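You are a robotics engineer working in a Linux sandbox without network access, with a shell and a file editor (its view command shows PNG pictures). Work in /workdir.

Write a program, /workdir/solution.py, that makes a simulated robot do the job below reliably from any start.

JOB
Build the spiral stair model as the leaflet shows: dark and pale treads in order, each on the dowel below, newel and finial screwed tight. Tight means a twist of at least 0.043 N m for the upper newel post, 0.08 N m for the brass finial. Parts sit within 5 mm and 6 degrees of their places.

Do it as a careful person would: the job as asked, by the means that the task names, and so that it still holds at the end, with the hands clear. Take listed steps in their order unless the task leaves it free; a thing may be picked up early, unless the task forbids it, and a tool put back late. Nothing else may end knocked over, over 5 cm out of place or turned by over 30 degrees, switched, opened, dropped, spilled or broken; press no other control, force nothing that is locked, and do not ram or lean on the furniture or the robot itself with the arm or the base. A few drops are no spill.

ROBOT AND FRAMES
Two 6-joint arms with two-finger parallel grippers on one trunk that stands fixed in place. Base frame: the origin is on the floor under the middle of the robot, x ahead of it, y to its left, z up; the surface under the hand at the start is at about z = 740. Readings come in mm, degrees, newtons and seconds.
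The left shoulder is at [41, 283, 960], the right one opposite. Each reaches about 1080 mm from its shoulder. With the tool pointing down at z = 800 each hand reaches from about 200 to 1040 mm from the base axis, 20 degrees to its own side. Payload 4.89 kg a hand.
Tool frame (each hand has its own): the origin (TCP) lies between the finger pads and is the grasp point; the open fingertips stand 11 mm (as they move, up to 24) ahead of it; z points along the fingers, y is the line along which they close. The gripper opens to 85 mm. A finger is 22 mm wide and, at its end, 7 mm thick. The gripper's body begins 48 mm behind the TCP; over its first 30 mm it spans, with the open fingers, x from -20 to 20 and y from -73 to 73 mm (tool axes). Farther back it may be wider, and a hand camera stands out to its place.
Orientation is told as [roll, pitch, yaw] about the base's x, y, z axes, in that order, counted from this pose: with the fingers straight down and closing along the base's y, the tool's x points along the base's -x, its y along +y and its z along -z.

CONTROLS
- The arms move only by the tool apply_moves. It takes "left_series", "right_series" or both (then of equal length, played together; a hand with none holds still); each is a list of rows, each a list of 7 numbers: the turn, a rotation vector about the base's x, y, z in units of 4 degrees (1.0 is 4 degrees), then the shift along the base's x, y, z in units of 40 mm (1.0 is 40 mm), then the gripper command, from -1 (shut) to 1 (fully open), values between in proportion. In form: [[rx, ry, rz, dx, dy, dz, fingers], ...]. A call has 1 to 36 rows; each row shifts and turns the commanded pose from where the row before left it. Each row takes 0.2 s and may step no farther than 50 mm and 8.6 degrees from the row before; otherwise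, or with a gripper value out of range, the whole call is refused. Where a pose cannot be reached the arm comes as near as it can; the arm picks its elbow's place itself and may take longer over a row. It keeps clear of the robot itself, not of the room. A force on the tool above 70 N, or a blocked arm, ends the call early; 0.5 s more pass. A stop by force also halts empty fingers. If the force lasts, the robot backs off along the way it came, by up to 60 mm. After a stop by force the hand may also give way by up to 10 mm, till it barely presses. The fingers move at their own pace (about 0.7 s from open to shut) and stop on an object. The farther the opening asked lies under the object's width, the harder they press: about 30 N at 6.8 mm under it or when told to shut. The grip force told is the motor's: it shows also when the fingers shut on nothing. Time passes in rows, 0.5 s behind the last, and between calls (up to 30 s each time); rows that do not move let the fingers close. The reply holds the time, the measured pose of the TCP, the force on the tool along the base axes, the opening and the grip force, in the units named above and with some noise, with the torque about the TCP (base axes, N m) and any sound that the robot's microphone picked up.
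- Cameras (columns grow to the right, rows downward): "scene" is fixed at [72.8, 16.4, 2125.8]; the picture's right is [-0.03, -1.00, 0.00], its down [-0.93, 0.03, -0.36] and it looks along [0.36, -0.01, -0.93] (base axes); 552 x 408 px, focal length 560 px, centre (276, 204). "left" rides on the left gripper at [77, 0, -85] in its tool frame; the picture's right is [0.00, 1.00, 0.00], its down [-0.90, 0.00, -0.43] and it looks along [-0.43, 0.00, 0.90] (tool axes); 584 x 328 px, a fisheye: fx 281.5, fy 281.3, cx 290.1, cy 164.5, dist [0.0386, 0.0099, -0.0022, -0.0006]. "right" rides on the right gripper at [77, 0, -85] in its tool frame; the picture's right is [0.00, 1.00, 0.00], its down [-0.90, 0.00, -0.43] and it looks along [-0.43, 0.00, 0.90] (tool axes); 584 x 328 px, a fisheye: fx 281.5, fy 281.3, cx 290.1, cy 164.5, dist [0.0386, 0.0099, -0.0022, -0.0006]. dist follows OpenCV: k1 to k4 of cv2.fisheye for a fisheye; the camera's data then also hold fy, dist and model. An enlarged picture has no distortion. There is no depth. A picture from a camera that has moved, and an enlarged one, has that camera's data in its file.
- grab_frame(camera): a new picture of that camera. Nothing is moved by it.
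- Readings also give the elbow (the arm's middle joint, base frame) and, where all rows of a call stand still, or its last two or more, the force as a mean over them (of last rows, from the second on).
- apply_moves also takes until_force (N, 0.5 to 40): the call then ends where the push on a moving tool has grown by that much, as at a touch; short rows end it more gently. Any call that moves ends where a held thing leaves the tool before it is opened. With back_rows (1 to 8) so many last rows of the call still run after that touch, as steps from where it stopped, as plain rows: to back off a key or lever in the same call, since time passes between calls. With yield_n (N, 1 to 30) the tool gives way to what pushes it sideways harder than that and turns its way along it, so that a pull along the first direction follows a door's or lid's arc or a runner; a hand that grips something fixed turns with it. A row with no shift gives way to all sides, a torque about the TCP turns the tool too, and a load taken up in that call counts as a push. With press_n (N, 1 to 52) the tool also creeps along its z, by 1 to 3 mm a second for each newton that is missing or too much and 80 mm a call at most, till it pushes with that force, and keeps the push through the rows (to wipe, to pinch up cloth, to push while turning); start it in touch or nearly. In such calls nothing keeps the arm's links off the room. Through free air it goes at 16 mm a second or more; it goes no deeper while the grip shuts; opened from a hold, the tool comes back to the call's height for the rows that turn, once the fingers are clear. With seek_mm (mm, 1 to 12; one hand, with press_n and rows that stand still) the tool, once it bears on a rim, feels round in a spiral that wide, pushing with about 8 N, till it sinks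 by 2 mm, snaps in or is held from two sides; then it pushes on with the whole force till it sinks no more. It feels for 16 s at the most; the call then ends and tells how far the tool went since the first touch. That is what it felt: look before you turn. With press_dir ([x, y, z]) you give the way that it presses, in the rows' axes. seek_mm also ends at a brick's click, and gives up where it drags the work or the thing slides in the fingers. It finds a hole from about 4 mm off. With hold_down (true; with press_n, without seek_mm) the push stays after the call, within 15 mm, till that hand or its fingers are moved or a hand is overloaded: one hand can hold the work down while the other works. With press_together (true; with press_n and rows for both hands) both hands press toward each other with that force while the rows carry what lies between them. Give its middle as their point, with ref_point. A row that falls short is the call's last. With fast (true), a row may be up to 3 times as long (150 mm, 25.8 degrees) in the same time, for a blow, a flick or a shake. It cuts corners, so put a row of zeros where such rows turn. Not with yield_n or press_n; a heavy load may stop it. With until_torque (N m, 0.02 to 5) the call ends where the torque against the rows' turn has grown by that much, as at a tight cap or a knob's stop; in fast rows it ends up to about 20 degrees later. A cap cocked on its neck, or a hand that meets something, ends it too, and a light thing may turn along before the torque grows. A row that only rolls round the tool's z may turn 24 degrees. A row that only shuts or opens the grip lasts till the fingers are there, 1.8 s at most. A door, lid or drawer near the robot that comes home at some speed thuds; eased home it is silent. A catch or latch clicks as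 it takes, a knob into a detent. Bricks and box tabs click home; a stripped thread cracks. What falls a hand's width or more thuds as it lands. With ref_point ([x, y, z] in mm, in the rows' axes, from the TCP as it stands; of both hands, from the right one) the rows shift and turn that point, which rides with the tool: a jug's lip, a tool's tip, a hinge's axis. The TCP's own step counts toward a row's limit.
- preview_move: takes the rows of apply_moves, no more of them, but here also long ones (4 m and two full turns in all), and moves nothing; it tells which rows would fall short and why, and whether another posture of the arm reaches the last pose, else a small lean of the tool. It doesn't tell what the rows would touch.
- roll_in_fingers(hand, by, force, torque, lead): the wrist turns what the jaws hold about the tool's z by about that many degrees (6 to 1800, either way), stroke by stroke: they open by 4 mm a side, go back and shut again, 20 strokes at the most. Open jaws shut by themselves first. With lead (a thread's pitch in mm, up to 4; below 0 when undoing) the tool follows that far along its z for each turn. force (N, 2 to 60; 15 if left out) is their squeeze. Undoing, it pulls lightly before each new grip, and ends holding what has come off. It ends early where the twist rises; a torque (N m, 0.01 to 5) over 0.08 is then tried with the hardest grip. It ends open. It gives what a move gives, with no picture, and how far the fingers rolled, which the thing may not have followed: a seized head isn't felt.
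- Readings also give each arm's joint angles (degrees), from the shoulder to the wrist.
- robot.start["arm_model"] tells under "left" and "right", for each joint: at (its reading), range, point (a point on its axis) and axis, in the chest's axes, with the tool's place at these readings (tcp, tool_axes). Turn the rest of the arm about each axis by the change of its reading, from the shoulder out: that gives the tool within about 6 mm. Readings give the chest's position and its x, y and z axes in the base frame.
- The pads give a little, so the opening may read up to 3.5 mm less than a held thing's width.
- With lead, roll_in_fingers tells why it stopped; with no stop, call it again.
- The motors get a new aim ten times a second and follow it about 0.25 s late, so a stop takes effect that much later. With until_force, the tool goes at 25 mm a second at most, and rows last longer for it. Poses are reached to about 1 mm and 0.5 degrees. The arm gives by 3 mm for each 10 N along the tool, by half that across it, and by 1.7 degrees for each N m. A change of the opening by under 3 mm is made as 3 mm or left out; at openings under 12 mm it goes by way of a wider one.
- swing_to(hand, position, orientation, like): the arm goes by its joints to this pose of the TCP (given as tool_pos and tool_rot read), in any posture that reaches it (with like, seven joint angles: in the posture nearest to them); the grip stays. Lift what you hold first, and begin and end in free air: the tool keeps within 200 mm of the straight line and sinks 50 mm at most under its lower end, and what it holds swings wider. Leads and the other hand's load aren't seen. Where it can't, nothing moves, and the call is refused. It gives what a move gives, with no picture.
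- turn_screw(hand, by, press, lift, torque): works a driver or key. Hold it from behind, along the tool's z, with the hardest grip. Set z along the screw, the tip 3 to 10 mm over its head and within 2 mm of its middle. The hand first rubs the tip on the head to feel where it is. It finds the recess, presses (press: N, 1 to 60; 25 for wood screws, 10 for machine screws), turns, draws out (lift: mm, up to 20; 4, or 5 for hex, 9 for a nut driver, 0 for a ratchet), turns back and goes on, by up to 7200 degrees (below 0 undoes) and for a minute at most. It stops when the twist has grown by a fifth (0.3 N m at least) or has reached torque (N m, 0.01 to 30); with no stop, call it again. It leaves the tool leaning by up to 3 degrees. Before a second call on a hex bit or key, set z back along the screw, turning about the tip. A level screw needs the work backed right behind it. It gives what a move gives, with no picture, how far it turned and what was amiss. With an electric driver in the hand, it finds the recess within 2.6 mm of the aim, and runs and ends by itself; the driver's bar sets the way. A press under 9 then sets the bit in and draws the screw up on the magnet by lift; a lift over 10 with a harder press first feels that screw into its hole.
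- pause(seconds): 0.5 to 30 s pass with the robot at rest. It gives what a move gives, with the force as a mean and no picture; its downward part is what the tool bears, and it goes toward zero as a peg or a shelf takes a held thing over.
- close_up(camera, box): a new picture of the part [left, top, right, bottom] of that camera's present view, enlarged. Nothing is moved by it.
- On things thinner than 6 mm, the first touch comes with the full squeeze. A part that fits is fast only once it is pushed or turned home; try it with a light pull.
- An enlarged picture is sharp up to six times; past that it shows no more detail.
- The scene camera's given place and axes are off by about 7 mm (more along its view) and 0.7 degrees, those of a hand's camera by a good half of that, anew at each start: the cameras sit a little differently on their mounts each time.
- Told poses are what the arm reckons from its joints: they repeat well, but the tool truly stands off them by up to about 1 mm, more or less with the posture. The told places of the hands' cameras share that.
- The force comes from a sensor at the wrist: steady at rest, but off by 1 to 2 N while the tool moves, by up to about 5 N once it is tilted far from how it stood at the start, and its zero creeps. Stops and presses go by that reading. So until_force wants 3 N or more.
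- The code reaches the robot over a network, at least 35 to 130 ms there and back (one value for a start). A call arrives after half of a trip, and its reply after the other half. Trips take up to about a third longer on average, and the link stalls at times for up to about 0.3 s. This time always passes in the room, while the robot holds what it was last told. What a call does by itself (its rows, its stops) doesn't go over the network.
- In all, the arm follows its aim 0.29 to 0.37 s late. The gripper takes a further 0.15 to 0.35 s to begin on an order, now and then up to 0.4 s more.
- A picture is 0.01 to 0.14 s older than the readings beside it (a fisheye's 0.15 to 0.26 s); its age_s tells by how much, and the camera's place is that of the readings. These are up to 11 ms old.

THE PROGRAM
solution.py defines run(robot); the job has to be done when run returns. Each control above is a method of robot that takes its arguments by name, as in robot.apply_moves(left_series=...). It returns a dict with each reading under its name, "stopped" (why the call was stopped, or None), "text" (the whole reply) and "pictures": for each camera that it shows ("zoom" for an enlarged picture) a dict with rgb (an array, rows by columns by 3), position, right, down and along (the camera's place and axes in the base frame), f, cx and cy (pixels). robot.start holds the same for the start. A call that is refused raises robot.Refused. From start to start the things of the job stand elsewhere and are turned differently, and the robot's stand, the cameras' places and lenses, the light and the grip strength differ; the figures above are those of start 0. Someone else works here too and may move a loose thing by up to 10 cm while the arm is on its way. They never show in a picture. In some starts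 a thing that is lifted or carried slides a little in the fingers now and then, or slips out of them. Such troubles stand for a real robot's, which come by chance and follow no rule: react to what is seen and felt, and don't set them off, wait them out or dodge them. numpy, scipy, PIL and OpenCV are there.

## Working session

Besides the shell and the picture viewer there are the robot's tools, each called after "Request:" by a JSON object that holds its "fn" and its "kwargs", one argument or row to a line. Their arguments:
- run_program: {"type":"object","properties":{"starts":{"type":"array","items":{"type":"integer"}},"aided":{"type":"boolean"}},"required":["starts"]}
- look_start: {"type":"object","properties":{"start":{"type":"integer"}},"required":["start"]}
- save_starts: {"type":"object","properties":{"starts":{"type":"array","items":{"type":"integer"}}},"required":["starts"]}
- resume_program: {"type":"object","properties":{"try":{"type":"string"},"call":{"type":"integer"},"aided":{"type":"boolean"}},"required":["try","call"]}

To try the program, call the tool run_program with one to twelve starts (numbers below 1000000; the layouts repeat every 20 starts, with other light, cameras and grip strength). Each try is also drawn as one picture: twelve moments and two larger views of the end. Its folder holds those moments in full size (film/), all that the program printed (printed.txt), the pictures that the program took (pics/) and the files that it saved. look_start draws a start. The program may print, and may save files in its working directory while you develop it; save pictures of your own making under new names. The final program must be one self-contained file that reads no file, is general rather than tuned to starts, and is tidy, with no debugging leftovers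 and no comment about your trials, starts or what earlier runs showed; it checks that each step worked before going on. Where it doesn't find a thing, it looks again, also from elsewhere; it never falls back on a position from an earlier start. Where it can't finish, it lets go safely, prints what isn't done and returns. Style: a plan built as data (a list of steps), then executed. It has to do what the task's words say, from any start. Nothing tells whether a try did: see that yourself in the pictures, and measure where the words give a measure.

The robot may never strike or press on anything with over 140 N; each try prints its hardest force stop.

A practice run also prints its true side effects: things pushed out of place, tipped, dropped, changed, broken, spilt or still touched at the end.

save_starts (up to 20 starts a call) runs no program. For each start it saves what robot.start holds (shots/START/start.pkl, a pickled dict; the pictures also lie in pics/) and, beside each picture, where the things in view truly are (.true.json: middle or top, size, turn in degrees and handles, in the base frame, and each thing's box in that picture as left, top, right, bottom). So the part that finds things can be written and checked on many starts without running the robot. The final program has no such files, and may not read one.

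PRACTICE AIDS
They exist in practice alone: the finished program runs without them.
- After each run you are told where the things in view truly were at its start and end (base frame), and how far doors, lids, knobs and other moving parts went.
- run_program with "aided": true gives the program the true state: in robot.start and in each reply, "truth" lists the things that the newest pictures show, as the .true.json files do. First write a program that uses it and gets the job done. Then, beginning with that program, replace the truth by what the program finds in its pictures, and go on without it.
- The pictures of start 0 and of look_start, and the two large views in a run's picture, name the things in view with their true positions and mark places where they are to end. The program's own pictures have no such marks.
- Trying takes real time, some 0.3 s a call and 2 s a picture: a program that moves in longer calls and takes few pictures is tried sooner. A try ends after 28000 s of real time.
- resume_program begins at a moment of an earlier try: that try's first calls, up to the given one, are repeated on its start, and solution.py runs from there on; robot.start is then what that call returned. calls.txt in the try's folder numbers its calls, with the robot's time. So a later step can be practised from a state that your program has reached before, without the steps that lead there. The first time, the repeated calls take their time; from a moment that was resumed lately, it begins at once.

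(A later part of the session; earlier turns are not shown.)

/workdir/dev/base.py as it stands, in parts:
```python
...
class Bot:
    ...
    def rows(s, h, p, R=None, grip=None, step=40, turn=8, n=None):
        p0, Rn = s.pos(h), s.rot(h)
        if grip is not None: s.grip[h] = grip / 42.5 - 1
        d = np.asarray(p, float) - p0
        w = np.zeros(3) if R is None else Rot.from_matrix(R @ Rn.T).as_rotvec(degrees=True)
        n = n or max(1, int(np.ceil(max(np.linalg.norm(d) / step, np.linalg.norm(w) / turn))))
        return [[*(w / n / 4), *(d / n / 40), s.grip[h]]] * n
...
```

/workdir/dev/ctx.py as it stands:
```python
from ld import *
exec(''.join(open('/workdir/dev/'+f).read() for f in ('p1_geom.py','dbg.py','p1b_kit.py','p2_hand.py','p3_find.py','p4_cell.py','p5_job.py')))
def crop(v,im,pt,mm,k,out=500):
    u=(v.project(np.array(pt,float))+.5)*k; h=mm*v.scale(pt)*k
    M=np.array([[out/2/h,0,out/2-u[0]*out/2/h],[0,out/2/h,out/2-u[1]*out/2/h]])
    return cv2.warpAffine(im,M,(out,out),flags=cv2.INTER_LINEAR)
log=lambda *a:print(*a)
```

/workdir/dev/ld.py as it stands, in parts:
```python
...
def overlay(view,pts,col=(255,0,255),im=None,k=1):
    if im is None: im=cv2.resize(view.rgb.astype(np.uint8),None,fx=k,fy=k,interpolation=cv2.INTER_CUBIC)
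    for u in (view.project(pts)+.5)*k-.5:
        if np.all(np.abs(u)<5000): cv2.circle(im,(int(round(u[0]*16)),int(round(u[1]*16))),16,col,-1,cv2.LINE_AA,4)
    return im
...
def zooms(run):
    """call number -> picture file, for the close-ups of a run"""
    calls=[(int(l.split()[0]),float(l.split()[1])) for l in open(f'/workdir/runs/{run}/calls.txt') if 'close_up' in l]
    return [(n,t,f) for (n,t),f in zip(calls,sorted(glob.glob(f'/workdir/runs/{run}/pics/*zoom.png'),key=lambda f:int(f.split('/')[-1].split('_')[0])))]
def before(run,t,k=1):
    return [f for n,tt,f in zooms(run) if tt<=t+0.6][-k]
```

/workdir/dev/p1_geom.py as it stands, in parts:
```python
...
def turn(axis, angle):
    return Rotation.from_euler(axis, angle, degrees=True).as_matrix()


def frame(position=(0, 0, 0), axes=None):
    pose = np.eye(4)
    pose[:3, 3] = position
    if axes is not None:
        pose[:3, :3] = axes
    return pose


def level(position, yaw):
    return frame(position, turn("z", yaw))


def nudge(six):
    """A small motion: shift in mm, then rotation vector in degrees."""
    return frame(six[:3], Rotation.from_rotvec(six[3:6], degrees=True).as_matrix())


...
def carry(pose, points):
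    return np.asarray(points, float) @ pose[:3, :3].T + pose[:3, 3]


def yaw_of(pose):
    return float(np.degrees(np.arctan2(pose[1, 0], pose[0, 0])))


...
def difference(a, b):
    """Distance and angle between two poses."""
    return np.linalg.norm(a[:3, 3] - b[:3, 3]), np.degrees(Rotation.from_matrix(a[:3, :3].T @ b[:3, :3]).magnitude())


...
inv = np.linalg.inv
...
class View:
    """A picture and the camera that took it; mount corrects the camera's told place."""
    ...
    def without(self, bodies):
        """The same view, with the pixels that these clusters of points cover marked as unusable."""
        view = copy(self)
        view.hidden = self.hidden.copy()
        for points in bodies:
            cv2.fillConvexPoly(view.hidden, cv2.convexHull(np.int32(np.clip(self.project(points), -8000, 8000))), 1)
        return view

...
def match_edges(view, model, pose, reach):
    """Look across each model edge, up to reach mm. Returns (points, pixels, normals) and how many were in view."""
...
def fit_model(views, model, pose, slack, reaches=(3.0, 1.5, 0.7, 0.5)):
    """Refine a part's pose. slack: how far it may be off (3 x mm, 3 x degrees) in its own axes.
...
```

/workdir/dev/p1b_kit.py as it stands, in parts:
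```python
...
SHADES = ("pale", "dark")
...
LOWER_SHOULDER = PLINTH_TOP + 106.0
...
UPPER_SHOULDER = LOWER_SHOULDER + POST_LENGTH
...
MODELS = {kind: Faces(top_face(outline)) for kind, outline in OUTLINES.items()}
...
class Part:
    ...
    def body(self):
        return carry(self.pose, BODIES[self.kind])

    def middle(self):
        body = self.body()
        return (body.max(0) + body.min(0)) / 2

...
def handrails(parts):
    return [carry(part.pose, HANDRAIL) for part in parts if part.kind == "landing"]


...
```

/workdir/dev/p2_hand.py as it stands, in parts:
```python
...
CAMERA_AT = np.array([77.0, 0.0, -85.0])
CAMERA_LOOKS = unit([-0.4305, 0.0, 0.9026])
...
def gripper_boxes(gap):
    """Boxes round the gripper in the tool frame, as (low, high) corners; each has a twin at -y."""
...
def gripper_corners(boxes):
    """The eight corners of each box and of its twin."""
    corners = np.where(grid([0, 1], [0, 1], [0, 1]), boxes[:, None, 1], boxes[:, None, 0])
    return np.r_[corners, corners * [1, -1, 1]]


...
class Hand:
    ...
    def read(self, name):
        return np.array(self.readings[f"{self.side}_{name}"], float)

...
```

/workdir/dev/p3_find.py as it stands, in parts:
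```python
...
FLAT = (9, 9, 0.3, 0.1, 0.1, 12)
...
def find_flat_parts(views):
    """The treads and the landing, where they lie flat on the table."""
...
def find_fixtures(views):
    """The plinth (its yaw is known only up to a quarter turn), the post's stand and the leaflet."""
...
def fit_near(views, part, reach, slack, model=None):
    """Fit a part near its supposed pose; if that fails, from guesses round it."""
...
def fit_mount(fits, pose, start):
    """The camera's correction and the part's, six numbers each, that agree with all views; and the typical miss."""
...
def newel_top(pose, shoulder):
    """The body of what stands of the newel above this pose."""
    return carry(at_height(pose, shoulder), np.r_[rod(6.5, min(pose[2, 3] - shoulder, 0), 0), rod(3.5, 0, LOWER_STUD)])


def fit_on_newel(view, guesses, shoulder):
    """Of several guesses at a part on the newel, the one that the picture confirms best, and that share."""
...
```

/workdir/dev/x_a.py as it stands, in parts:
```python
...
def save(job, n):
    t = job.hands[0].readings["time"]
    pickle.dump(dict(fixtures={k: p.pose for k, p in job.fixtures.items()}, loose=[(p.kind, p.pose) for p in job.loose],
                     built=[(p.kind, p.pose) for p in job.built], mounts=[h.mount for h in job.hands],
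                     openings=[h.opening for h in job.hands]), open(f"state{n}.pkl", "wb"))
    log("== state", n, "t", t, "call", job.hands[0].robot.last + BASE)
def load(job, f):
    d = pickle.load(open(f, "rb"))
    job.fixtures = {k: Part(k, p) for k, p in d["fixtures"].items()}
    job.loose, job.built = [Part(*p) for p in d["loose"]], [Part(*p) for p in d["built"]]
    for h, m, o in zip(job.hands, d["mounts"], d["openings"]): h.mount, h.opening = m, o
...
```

View /workdir/pics/a.png

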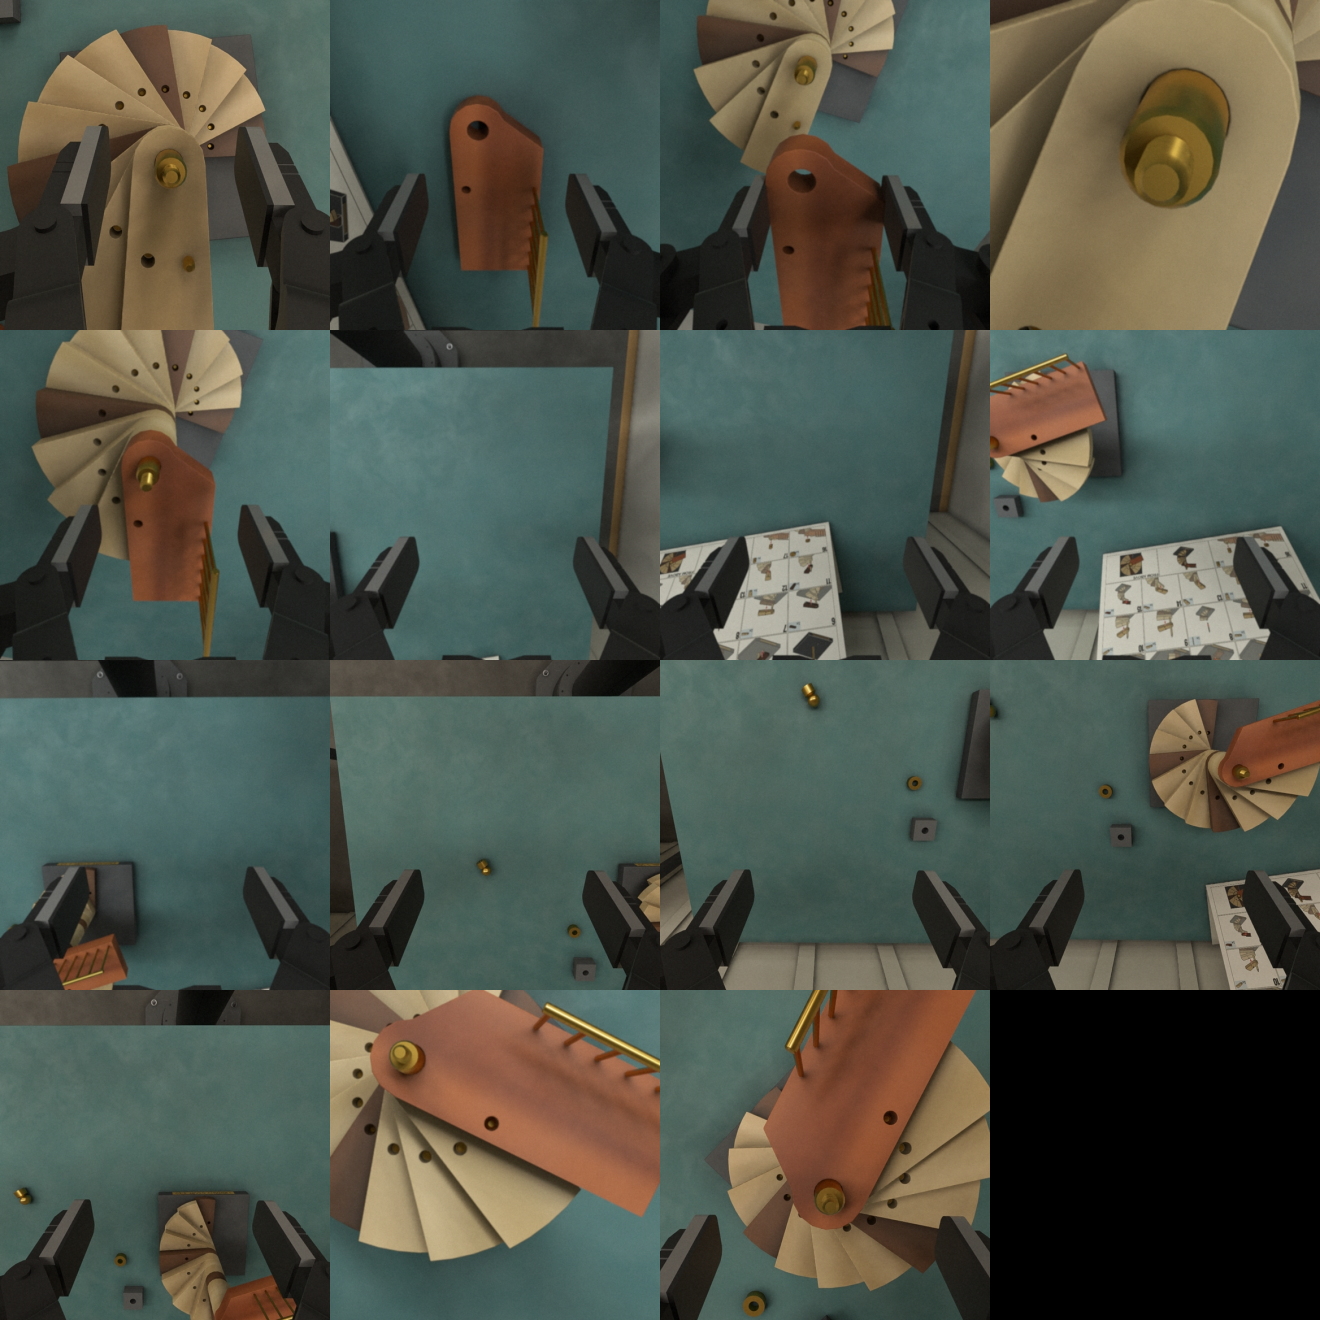

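```bash
cd /workdir/dev; cat > off.py <<'E'
from ctx import *
def V(f,mount=None): return View(load(f),mount)
def mounts(run):
    z=zooms(run); views=[V(f) for n,t,f in z[:8]]
    cam=View(load('/workdir/start0/pics/000_left.png'))
    loose=[p for p in find_flat_parts([nofingers(v,85) for v in views]) if p.kind in SHADES]
    out=[]
    for k,sign in enumerate((1,-1)):
        part=min(loose,key=lambda part: np.linalg.norm(part.middle()[:2] - [520, 280 * sign]))
        start,fits,six,m=part.pose,[],np.zeros(12),np.eye(4)
        for n,t,f in z[8+6*k:14+6*k]:
            view=V(f,m)
            seen,share=fit_near([view],part,8,(9,9,5,.5,.5,9))
            if share>.6:
                fits.append((view,match_edges(view,MODELS[part.kind],seen.pose,.5)[0])); six,spread=fit_mount(fits,start,six)
                m,part.pose=nudge(six[:6]),start@nudge(six[6:])
        print('mount',np.round(six[:6],2),len(fits),spread); out.append(m)
    return out
def nofingers(v,gap,tcp=None):
    if tcp is None:
        return v
    return v.without(carry(tcp, gripper_corners(np.maximum(gripper_boxes(gap)[:4], [-99, -99, -62]))))
E
cat > t24.py <<'E'
from off import *
run='030_start165'; M=mounts(run); pickle.dump(M,open('m165.pkl','wb'))
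P='/workdir/runs/%s/pics/'%run
print(json.load(open(P+'516_zoom.json')))
v=V(P+'516_zoom.png',M[0])
seat=level((657,-44,764+13*16),-179+288-0.5)
pose,share=fit_model([v],MODELS['landing'],seat,(3,3,3,.3,.3,4))
print(np.round(pose[:3,3],2),yaw_of(pose),share)
ims=[]
for d in [(0,0,0),(.5,0,0),(0,.5,0),(-.5,0,0),(0,-.5,0),(0,0,0)]:
    s=level((*pose[:2,3]+d[:2],seat[2,3]),yaw_of(seat))
    seen,share=fit_on_newel(v,[Part('landing',s)],UPPER_SHOULDER)
    print(np.round((inv(s)@seen.pose)[:3,3],2),yaw_of(inv(s)@seen.pose),share)
m,n=match_edges(v,MODELS['landing'],seen.pose,.5)
im=overlay(v,carry(seen.pose,MODELS['landing'].points),k=2)
for u in m[1]: cv2.circle(im,tuple(np.int32((u+.5)*2)),2,(0,255,0),-1)
Image.fromarray(im).save('/workdir/pics/a.png')
E
python3 t24.py
```

```text
mount [-0.68 -1.07 -3.33  0.11 -0.04  0.44] 6 0.08895724352205618
mount [-3.5  -1.88  0.48  0.2  -0.42 -0.18] 6 0.12535423243397859
{'position': [667.2, -106.7, 1108.3], 'right': [-0.9479, -0.3186, -0.0031], 'down': [-0.2896, 0.8576, 0.425], 'along': [-0.1328, 0.4038, -0.9051], 'f': 483.1, 'cx': 298.3, 'cy': 236.9, 'age_s': 0.216}
[658.16 -42.46 971.73] 108.37565517179371 0.5384615384615384
[ 1.22 -0.11 -0.52] -0.0038576103345884898 0.5714285714285714
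[ 0.32  0.5  -0.25] -0.16908387192626292 0.5670103092783505
[ 0.75  0.05 -0.51] -0.002429676854630821 0.5684210526315789
[ 2.07 -1.38 -4.58] -0.05029127956225752 0.649746192893401
[ 0.42 -0.09  0.14] -0.352891955355929 0.7407407407407407
[ 1.22 -0.11 -0.52] -0.0038576103345884898 0.5714285714285714
```

View /workdir/pics/a.png

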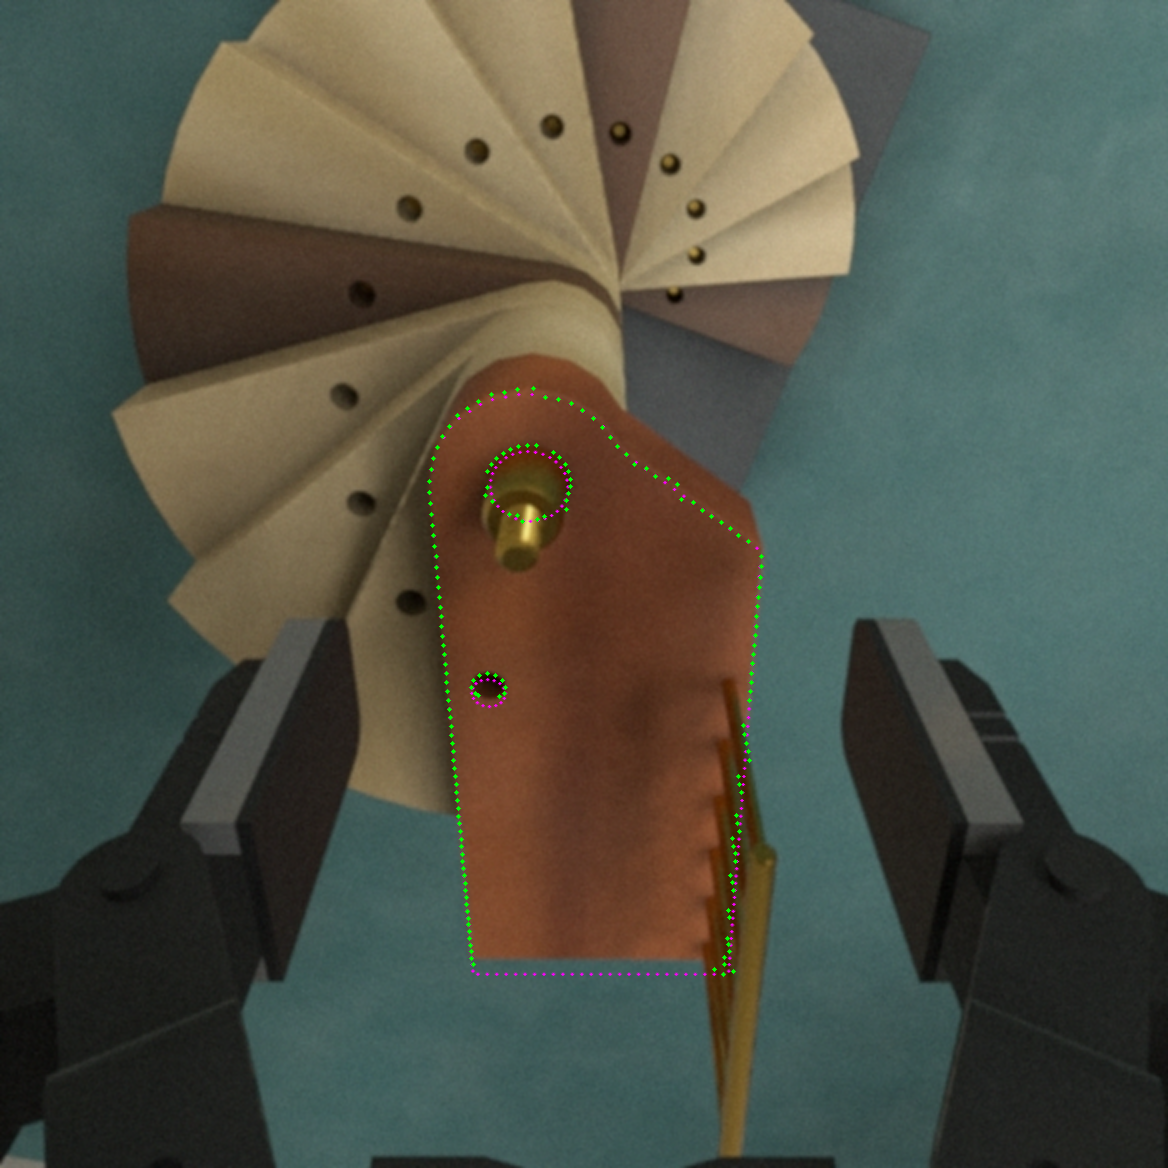

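```bash
cd /workdir/dev; python3 - <<'E'
import glob,re
for f in sorted(glob.glob('/workdir/runs/02[36]*/log.txt')):
    L=open(f).read().splitlines(); out=[]
    last=None; rows=[]
    for l in L:
        if l.startswith('inspect'): last=l.split()[1]
        if l.startswith('placed'):
            v=list(map(float,re.findall(r'-?\d+\.?\d*',l))); rows.append((last,v))
    t=[v for k,v in rows if k in('pale','dark')]
    print(f.split('/')[3], 'treads: maxz %.1f minshare %.2f'%(max(abs(v[2]) for v in t),min(v[-1] for v in t)), *[ (k[:4],v[:3],v[-1]) for k,v in rows if k in('landing','collar')], *[(k[:4],v[2],v[-1]) for k,v in rows if k in('post','finial')])
E
cat > t25.py <<'E'
from off import *
M=pickle.load(open('m165.pkl','rb'))
P='/workdir/runs/030_start165/pics/'
for m in M:
  v=V(P+'516_zoom.png',m)
  for xy in [(657,-44),(657.5,-43.5),(658,-43),(656.5,-44.5),(657.5,-44.5),(656.5,-43.5)]:
    s=level((*xy,972),108.5)
    seen,share=fit_on_newel(v,[Part('landing',s)],UPPER_SHOULDER)
    print(np.round(seen.pose[:3,3],2),round(yaw_of(seen.pose),2),round(share,2))
E
python3 t25.py
```

```text
023_start138 treads: maxz 1.7 minshare 0.70 ('land', [-0.9, -0.08, -0.89], 0.69) ('coll', [-0.25, 0.45, -0.87], 0.96) ('post', 0.33, 0.98) ('fini', 0.07, 0.48)
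023_start139 treads: maxz 1.4 minshare 0.53 ('land', [0.83, 0.24, -1.04], 0.65) ('coll', [0.05, 0.31, 0.11], 0.99) ('post', 0.16, 0.99) ('fini', -0.01, 0.43)
023_start140 treads: maxz 2.0 minshare 0.73 ('land', [1.95, -0.68, -3.2], 0.72) ('coll', [0.11, 0.32, -0.79], 1.0) ('post', -0.27, 0.98) ('fini', -0.57, 0.52)
023_start141 treads: maxz 1.4 minshare 0.69 ('land', [2.26, -0.69, -3.1], 0.71) ('coll', [-0.17, 0.17, 0.66], 1.0) ('post', 0.33, 0.99) ('fini', -0.1, 0.48)
023_start142 treads: maxz 1.3 minshare 0.72 ('land', [1.66, -0.32, -1.3], 0.7) ('coll', [-0.5, 0.13, -0.86], 0.99) ('post', -0.35, 0.96) ('fini', -0.33, 0.43)
023_start143 treads: maxz 0.9 minshare 0.83 ('land', [1.32, -0.53, -0.18], 0.57) ('coll', [-0.69, 0.71, 1.17], 0.99) ('post', 0.25, 0.98) ('fini', 0.7, 0.5)
023_start144 treads: maxz 1.6 minshare 0.78 ('land', [1.98, -0.21, -2.51], 0.71) ('coll', [0.0, 0.39, 0.29], 0.97) ('post', 0.06, 0.98) ('fini', -0.25, 0.49)
023_start145 treads: maxz 3.0 minshare 0.69 ('land', [2.26, -0.41, -3.7], 0.7) ('coll', [0.13, 0.55, 0.82], 0.97) ('post', -0.01, 0.99) ('fini', -0.26, 0.51)
023_start146 treads: maxz 2.2 minshare 0.66 ('land', [1.57, -0.16, -1.24], 0.59) ('coll', [-0.01, 0.93, -1.88], 1.0) ('post', -0.41, 0.99) ('fini', -0.47, 0.4)
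023_start147 treads: maxz 1.1 minshare 0.83 ('land', [1.18, -0.23, -0.97], 0.78) ('coll', [0.08, -0.4, -0.72], 0.97) ('post', 0.57, 0.98) ('fini', 0.08, 0.49)
023_start148 treads: maxz 2.4 minshare 0.79 ('land', [0.78, -0.27, -1.84], 0.63) ('coll', [0.18, 0.03, -0.98], 0.99) ('post', 0.03, 0.98) ('fini', -1.12, 0.31)
023_start149 treads: maxz 2.6 minshare 0.69 ('land', [1.71, -0.24, -1.57], 0.6) ('coll', [-0.07, 0.01, -0.07], 0.99) ('post', -0.3, 0.98) ('fini', 0.4, 0.55)
026_start150 treads: maxz 1.2 minshare 0.75 ('land', [1.55, -0.17, -0.85], 0.55) ('coll', [-0.28, 0.64, 0.32], 0.99) ('post', 0.02, 0.98) ('fini', 0.3, 0.61)
026_start151 treads: maxz 1.2 minshare 0.69 ('land', [2.3, -0.75, -3.2], 0.73) ('coll', [-0.19, 0.28, -0.24], 0.93) ('post', 0.39, 0.98) ('fini', -0.05, 0.5)
026_start152 treads: maxz 2.1 minshare 0.73 ('land', [1.29, -0.14, -0.6], 0.58) ('coll', [0.12, 0.64, 1.44], 0.97) ('post', 1.01, 0.97) ('fini', -0.86, 0.72)
026_start153 treads: maxz 2.2 minshare 0.71 ('land', [0.24, 0.09, -0.4], 0.83) ('coll', [0.11, -0.27, -0.32], 1.0) ('post', 0.03, 0.98)
026_start154 treads: maxz 1.3 minshare 0.70 ('land', [0.79, -0.15, -0.69], 0.65) ('coll', [-0.34, 0.91, 0.87], 0.97) ('post', 0.81, 0.97) ('fini', -0.02, 0.47)
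026_start155 treads: maxz 1.0 minshare 0.75 ('land', [0.22, 0.22, -0.25], 0.78) ('coll', [0.32, 0.17, -0.9], 0.97) ('post', -0.07, 0.98) ('fini', 0.02, 0.4)
026_start156 treads: maxz 1.6 minshare 0.72 ('land', [0.25, 0.2, -0.19], 0.81) ('coll', [0.17, 0.21, 0.5], 0.99) ('post', 0.95, 0.98) ('fini', 0.39, 0.34)
026_start157 treads: maxz 2.9 minshare 0.78 ('land', [1.93, -0.28, -3.5], 0.72) ('coll', [-0.45, 0.48, -0.56], 1.0) ('post', -0.09, 0.99) ('fini', -0.16, 0.54)
026_start158 treads: maxz 2.2 minshare 0.77 ('land', [0.26, 0.17, -1.13], 0.68) ('coll', [0.07, 0.38, -0.6], 0.99) ('post', 0.28, 0.97) ('fini', -0.04, 0.47)
026_start159 treads: maxz 1.2 minshare 0.58 ('land', [0.8, -0.06, -1.32], 0.64) ('coll', [0.25, 0.23, -0.25], 1.0) ('post', 0.55, 0.98) ('fini', 0.11, 0.43)
026_start160 treads: maxz 2.9 minshare 0.79 ('land', [1.49, -0.01, -0.08], 0.69) ('coll', [-0.22, -0.0, -0.2], 1.0) ('post', -0.12, 0.99) ('fini', -0.44, 0.6)
026_start161 treads: maxz 2.1 minshare 0.69 ('land', [1.72, -0.11, -0.64], 0.59) ('coll', [0.16, 0.2, 0.06], 0.97) ('post', -0.18, 0.98) ('fini', 0.25, 0.48)
[658.27 -42.54 971.61] 108.47 0.5
[658.19 -42.7  972.17] 108.18 0.69
[658.11 -42.53 972.15] 108.15 0.74
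[658.16 -42.65 972.18] 108.17 0.71
[658.17 -42.68 972.19] 108.17 0.7
[658.13 -42.37 971.75] 108.37 0.56
[657.3  -45.23 971.76] 109.28 0.24
[659.14 -43.92 971.27] 107.34 0.21
[661.27 -41.67 971.44] 108.95 0.43
[656.44 -45.26 972.13] 108.71 0.2
[657.36 -45.3  971.95] 109.29 0.26
[656.83 -43.41 971.51] 109.37 0.17
```

```bash
cd /workdir/dev; cat > t26.py <<'E'
from off import *
import re
def cases():
  for d in sorted(glob.glob('/workdir/runs/026*'))+sorted(glob.glob('/workdir/runs/023*')):
    run=d.split('/')[-1]; L=open(d+'/log.txt').read().splitlines(); side=None
    for l in L:
        if l.startswith('grip'): side=l.split()[1]
        m=re.match(r'== state (\d+) t ([\d.]+)',l)
        if m:
            S=pickle.load(open(d+'/state%s.pkl'%m[1],'rb')); kind,pose=S['built'][-1]
            yield run,int(m[1]),kind,S['fixtures']['plinth']@pose,S['mounts'][side=='right'],before(run,float(m[2]))
if __name__=='__main__':
  for run,n,kind,seat,mount,f in cases():
    if kind!='landing': continue
    v=V(f,mount); out=[]
    for tilt,rail,pitch in ((.3,0,0),(1.5,0,0),(1.5,1,0),(1.0,1,1.2)):
        w=v.without([newel_top(seat,UPPER_SHOULDER)]+rail*handrails([Part(kind,seat)]))
        p,s=fit_model([w],MODELS[kind],seat@frame(axes=turn('y',pitch)),(.7,.7,3,tilt,tilt,4))
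        r=inv(seat)@p; out.append('%5.1f %5.1f %5.1f rx%4.1f ry%4.1f  %.2f'%(*r[:3,3],*Rotation.from_matrix(r[:3,:3]).as_rotvec(degrees=True)[:2],s))
    print(run[-3:],' | '.join(out))
E
python3 t26.py
```

```text
150   1.6  -0.2  -0.9 rx-0.1 ry-0.0  0.56 |   1.0   0.1   0.2 rx-0.3 ry 2.5  0.75 |   1.0   0.1   0.2 rx-0.3 ry 2.5  0.83 |   1.0   0.1   0.2 rx-0.3 ry 2.5  0.84
151   2.3  -0.7  -3.2 rx-0.1 ry 1.2  0.73 |   1.3  -0.3  -0.5 rx 0.2 ry 2.2  0.79 |   1.3  -0.3  -0.5 rx 0.2 ry 2.2  0.90 |   1.3  -0.3  -0.5 rx 0.2 ry 2.2  0.90
152   1.3  -0.2  -0.6 rx 0.1 ry 0.1  0.59 |   0.9   0.1   0.4 rx 0.1 ry 2.5  0.73 |   0.9   0.1   0.4 rx 0.0 ry 2.5  0.83 |   0.9   0.1   0.4 rx 0.0 ry 2.5  0.83
153   1.1  -0.4  -2.9 rx-0.2 ry 1.1  0.72 |   0.2   0.1  -0.3 rx 0.1 ry 2.1  0.82 |   0.2   0.1  -0.3 rx 0.2 ry 2.1  0.92 |   0.2   0.1  -0.3 rx 0.2 ry 2.1  0.92
154   0.7  -0.1  -0.6 rx 0.0 ry 0.8  0.57 |   0.6  -0.0   0.2 rx 0.3 ry 2.2  0.72 |   0.6  -0.0   0.3 rx 0.3 ry 2.2  0.84 |   0.6  -0.0   0.3 rx 0.3 ry 2.2  0.84
155   0.5   0.1  -0.8 rx-0.3 ry 0.6  0.64 |   0.2   0.3  -0.1 rx-0.6 ry 1.9  0.82 |   0.2   0.3  -0.1 rx-0.5 ry 1.9  0.90 |   0.2   0.3  -0.1 rx-0.5 ry 1.9  0.90
156   0.3   0.2  -0.2 rx 0.0 ry 1.9  0.81 |   0.3   0.2  -0.1 rx-0.0 ry 1.9  0.82 |   0.3   0.2  -0.1 rx-0.0 ry 1.9  0.91 |   0.3   0.2  -0.1 rx-0.0 ry 1.9  0.92
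157   1.9  -0.3  -3.5 rx-0.1 ry 1.1  0.72 |   1.0   0.3  -0.3 rx-0.2 ry 2.3  0.74 |   1.0   0.3  -0.3 rx-0.1 ry 2.3  0.83 |   1.0   0.3  -0.3 rx-0.1 ry 2.3  0.83
158   0.1   0.3  -0.6 rx 0.1 ry 1.9  0.71 |   0.1   0.2  -0.4 rx 0.2 ry 2.0  0.71 |   0.1   0.2  -0.4 rx 0.2 ry 2.0  0.81 |   0.1   0.2  -0.4 rx 0.2 ry 2.0  0.81
159   0.8  -0.1  -1.3 rx 0.3 ry 0.6  0.64 |   0.5   0.2  -0.2 rx-0.3 ry 2.3  0.79 |   0.5   0.2  -0.2 rx-0.3 ry 2.3  0.90 |   0.5   0.2  -0.2 rx-0.3 ry 2.3  0.90
160   1.9  -0.3  -1.8 rx 0.2 ry 1.2  0.71 |   1.2   0.1   0.6 rx 0.5 ry 2.1  0.76 |   1.1   0.1   0.6 rx 0.4 ry 2.1  0.86 |   1.2   0.1   0.6 rx 0.4 ry 2.1  0.86
161   1.7  -0.1  -0.7 rx-0.1 ry 0.4  0.60 |   1.2   0.2   0.6 rx-0.4 ry 2.7  0.77 |   1.2   0.2   0.6 rx-0.5 ry 2.7  0.86 |   1.2   0.2   0.6 rx-0.4 ry 2.7  0.86
138  -1.0  -0.1  -0.9 rx 0.1 ry 0.6  0.62 |   0.3   0.1   0.1 rx-0.1 ry 2.4  0.71 |  -0.9   0.0  -0.2 rx 0.0 ry 1.6  0.80 |  -0.9  -0.0  -0.2 rx 0.1 ry 1.5  0.79
139   0.8   0.2  -1.0 rx-0.1 ry 1.0  0.65 |   0.6   0.4  -0.3 rx-0.5 ry 2.1  0.76 |   0.6   0.4  -0.3 rx-0.5 ry 2.1  0.87 |   0.6   0.4  -0.3 rx-0.5 ry 2.1  0.87
140   1.9  -0.7  -3.2 rx-0.1 ry 1.2  0.72 |   0.5  -0.1  -0.3 rx-0.0 ry 2.1  0.72 |   1.1  -0.1  -0.1 rx 0.1 ry 2.4  0.83 |   1.1  -0.1  -0.0 rx-0.0 ry 2.4  0.83
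141   2.3  -0.7  -3.1 rx-0.0 ry 1.1  0.71 |   1.2  -0.1   0.2 rx 0.0 ry 2.3  0.76 |   1.2  -0.1   0.2 rx 0.0 ry 2.3  0.85 |   1.2  -0.1   0.2 rx 0.0 ry 2.3  0.85
142   1.7  -0.3  -1.3 rx-0.1 ry 1.3  0.70 |   0.9   0.2   1.3 rx-0.0 ry 2.3  0.72 |   0.9   0.2   1.3 rx-0.0 ry 2.3  0.84 |   0.9   0.2   1.4 rx-0.0 ry 2.3  0.84
143   1.3  -0.5  -0.2 rx-0.1 ry 0.6  0.57 |   0.8  -0.3   0.8 rx-0.1 ry 2.6  0.76 |   0.8  -0.3   0.8 rx-0.1 ry 2.6  0.86 |   0.8  -0.3   0.8 rx-0.2 ry 2.6  0.86
144   2.0  -0.2  -2.5 rx 0.0 ry 1.4  0.71 |   1.1   0.2  -0.0 rx 0.3 ry 2.2  0.77 |   1.1   0.2  -0.0 rx 0.2 ry 2.2  0.87 |   1.1   0.2  -0.0 rx 0.2 ry 2.2  0.87
145   2.3  -0.4  -3.7 rx 0.0 ry 1.3  0.70 |   1.2   0.1  -0.7 rx 0.1 ry 2.4  0.73 |   1.2   0.1  -0.7 rx 0.1 ry 2.4  0.81 |   1.2   0.1  -0.6 rx 0.1 ry 2.5  0.81
146   1.6  -0.2  -1.2 rx 0.2 ry 0.5  0.59 |   1.2   0.1  -0.1 rx-0.2 ry 2.6  0.75 |   1.2   0.1  -0.1 rx-0.2 ry 2.6  0.86 |   1.2   0.1  -0.1 rx-0.2 ry 2.6  0.86
147   1.5  -0.7  -3.7 rx-0.1 ry 0.6  0.69 |   1.0  -0.0   0.1 rx-0.0 ry 2.2  0.79 |   1.0  -0.0   0.1 rx-0.0 ry 2.2  0.92 |   1.0  -0.0   0.1 rx 0.0 ry 2.2  0.92
148   0.8  -0.3  -1.8 rx 0.1 ry 0.4  0.63 |   0.9  -0.2  -1.7 rx-0.2 ry-0.7  0.55 |   0.5   0.0  -0.7 rx-0.7 ry 2.3  0.92 |   0.5   0.0  -0.7 rx-0.7 ry 2.3  0.92
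149   1.7  -0.2  -1.6 rx-0.0 ry 0.0  0.60 |   1.2   0.0  -0.5 rx-0.3 ry 2.6  0.71 |   1.2   0.0  -0.5 rx-0.3 ry 2.6  0.82 |   1.2   0.0  -0.5 rx-0.3 ry 2.6  0.82
```

```bash
cd /workdir/dev; cat > t27.py <<'E'
from t26 import *
R={}
for run,n,kind,seat,mount,f in cases():
    if kind not in SHADES or not run.startswith('026'): continue
    v=V(f,mount); sh=LOWER_SHOULDER if n<7 else UPPER_SHOULDER
    w=v.without([newel_top(seat,sh)])
    for tilt in (.3,.8,1.5):
        p,s=fit_model([w],MODELS[kind],seat,(.7,.7,3,tilt,tilt,4))
        r=inv(seat)@p; R.setdefault(tilt,[]).append([*r[:3,3],*Rotation.from_matrix(r[:3,:3]).as_rotvec(degrees=True),s,max(difference(p,seat))])
np.set_printoptions(precision=2,suppress=True,linewidth=150)
for t,r in R.items():
    r=np.array(r); print(t,len(r)); print(' mean',r.mean(0)); print(' min ',r.min(0)); print(' max ',r.max(0))
# final twist view
for d in sorted(glob.glob('/workdir/runs/026*')):
    if not glob.glob(d+'/state16.pkl'): continue
    run=d.split('/')[-1]; S=pickle.load(open(d+'/state16.pkl','rb')); P=S['fixtures']['plinth']
    st=[Part(k,P@p) for k,p in S['built']]; top=[p for p in st if p.kind=='landing'][0]; f=zooms(run)[-1][2]; out=[]
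    for slack in (FLAT,(9,9,.5,1.5,1.5,12)):
      fits=[]
      for m in S['mounts']:
        v=V(f,m).without([newel_top(top.pose,UPPER_SHOULDER)]+[p.body() for p in st[-2:]]+handrails([top]))
        fits.append(fit_near([v],top,6,slack))
      for seen,s in fits[:1] if P[1,3]>0 else fits[1:]:
        r=inv(top.pose)@seen.pose; out.append('%5.1f %5.1f %5.1f rx%4.1f ry%4.1f rz%4.1f  %.2f'%(*r[:3,3],*Rotation.from_matrix(r[:3,:3]).as_rotvec(degrees=True),s))
    print(run[-3:],' | '.join(out))
E
timeout 550 python3 t27.py
```

```text
0.3 144
 mean [ 0.2   0.07 -0.63  0.01  0.54  0.25  0.88  1.17]
 min  [-0.63 -0.7  -2.94 -0.5  -0.38 -0.95  0.57  0.23]
 max  [1.19 0.65 1.02 0.7  2.12 1.91 1.   3.  ]
0.8 144
 mean [ 0.24  0.06 -0.17 -0.08  1.23  0.26  0.89  1.69]
 min  [-0.65 -0.66 -2.81 -1.7  -0.94 -0.95  0.68  0.53]
 max  [1.54 0.66 1.42 1.16 2.37 2.07 1.   2.9 ]
1.5 144
 mean [ 0.23  0.07  0.02 -0.44  1.47  0.27  0.89  2.28]
 min  [-0.66 -0.7  -2.57 -3.92 -1.11 -0.95  0.67  0.63]
 max  [1.18 0.65 2.01 2.38 3.19 2.06 1.   4.28]
150   0.5   1.6  -0.0 rx 0.0 ry 0.0 rz 0.1  0.68 |  -0.4   1.7   1.1 rx 2.5 ry-1.6 rz 0.4  0.77
151  -0.4  -0.4  -1.5 rx-0.0 ry 0.1 rz-0.8  0.88 |   0.1  -0.2  -0.6 rx 0.3 ry 2.3 rz-1.2  0.99
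152  -1.8  -1.1  -0.2 rx 0.0 ry 0.1 rz-1.0  0.78 |  -1.3  -0.9   0.8 rx-0.1 ry 2.2 rz-1.4  0.88
154   0.3  -0.5  -0.3 rx 0.0 ry 0.0 rz 0.1  0.74 |   1.1  -0.4   0.1 rx-0.3 ry 2.4 rz-0.4  0.97
155  -0.5  -0.3  -0.4 rx 0.0 ry 0.1 rz-0.1  0.75 |   0.4  -0.2  -0.1 rx-0.0 ry 2.2 rz-0.5  0.93
156  -0.1  -0.4  -1.1 rx-0.0 ry 0.2 rz 0.5  0.91 |   0.3  -0.2  -0.2 rx 0.1 ry 1.7 rz 0.2  0.94
157   0.7  -1.8  -1.4 rx-0.0 ry 0.1 rz 0.2  0.92 |   1.1  -1.6  -0.4 rx-0.3 ry 2.2 rz-0.2  0.97
158  -0.1  -0.1  -0.9 rx 0.0 ry 0.1 rz 0.7  0.81 |   0.3   0.0  -0.2 rx 0.4 ry 2.1 rz 0.4  0.88
159   1.0  -3.5  -0.0 rx-0.0 ry 0.0 rz-0.1  0.69 |   2.9  -3.6  -0.9 rx-1.3 ry 3.0 rz-0.4  0.94
160   1.1  -1.6  -1.0 rx-0.0 ry 0.1 rz-0.4  0.80 |   1.6  -1.4   0.1 rx 0.1 ry 2.2 rz-0.7  0.85
161   6.1  -3.2   0.0 rx 0.0 ry 0.0 rz 0.8  0.67 |   4.7  -3.1   0.9 rx 0.2 ry-3.6 rz 1.5  0.80
```

```bash
cd /workdir/dev; cat > t28.py <<'E'
from off import *
M=pickle.load(open('m165.pkl','rb'))
z=zooms('030_start165')
cam=View(load('/workdir/start0/pics/000_left.png'))
def tcp_of(v):
    c=frame(CAMERA_AT,np.array([[0,1,0],[-0.9026,0,-0.4305],CAMERA_LOOKS]).T)
    return v.told@inv(c)
def survey(items,M):
    h=len(items)//2; vs=[V(f,M[k>=h]) for k,(n,t,f) in enumerate(items)]
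    return [nofingers(v,85,tcp_of(v)) for v in vs]
if __name__=='__main__':
  for a,b in ((1100,1130),(1160,1221)):
    vs=survey([i for i in z if a<i[1]<b],M)
    for p in find_fixtures(vs): print(p.kind,np.round(p.pose[:3,3],1),round(yaw_of(p.pose),1))
E
python3 t28.py
```

```text
plinth [656.7 -43.4 763.8] 0.7
stand [ 819.7 -198.7  761.4] 0.1
leaflet [918.1 205.3 740. ] 10.0
plinth [ 138.7 -156.4  764.1] 0.1
stand [ 819.5 -198.4  762. ] -0.0
leaflet [920.1 197.3 740. ] 10.0
```

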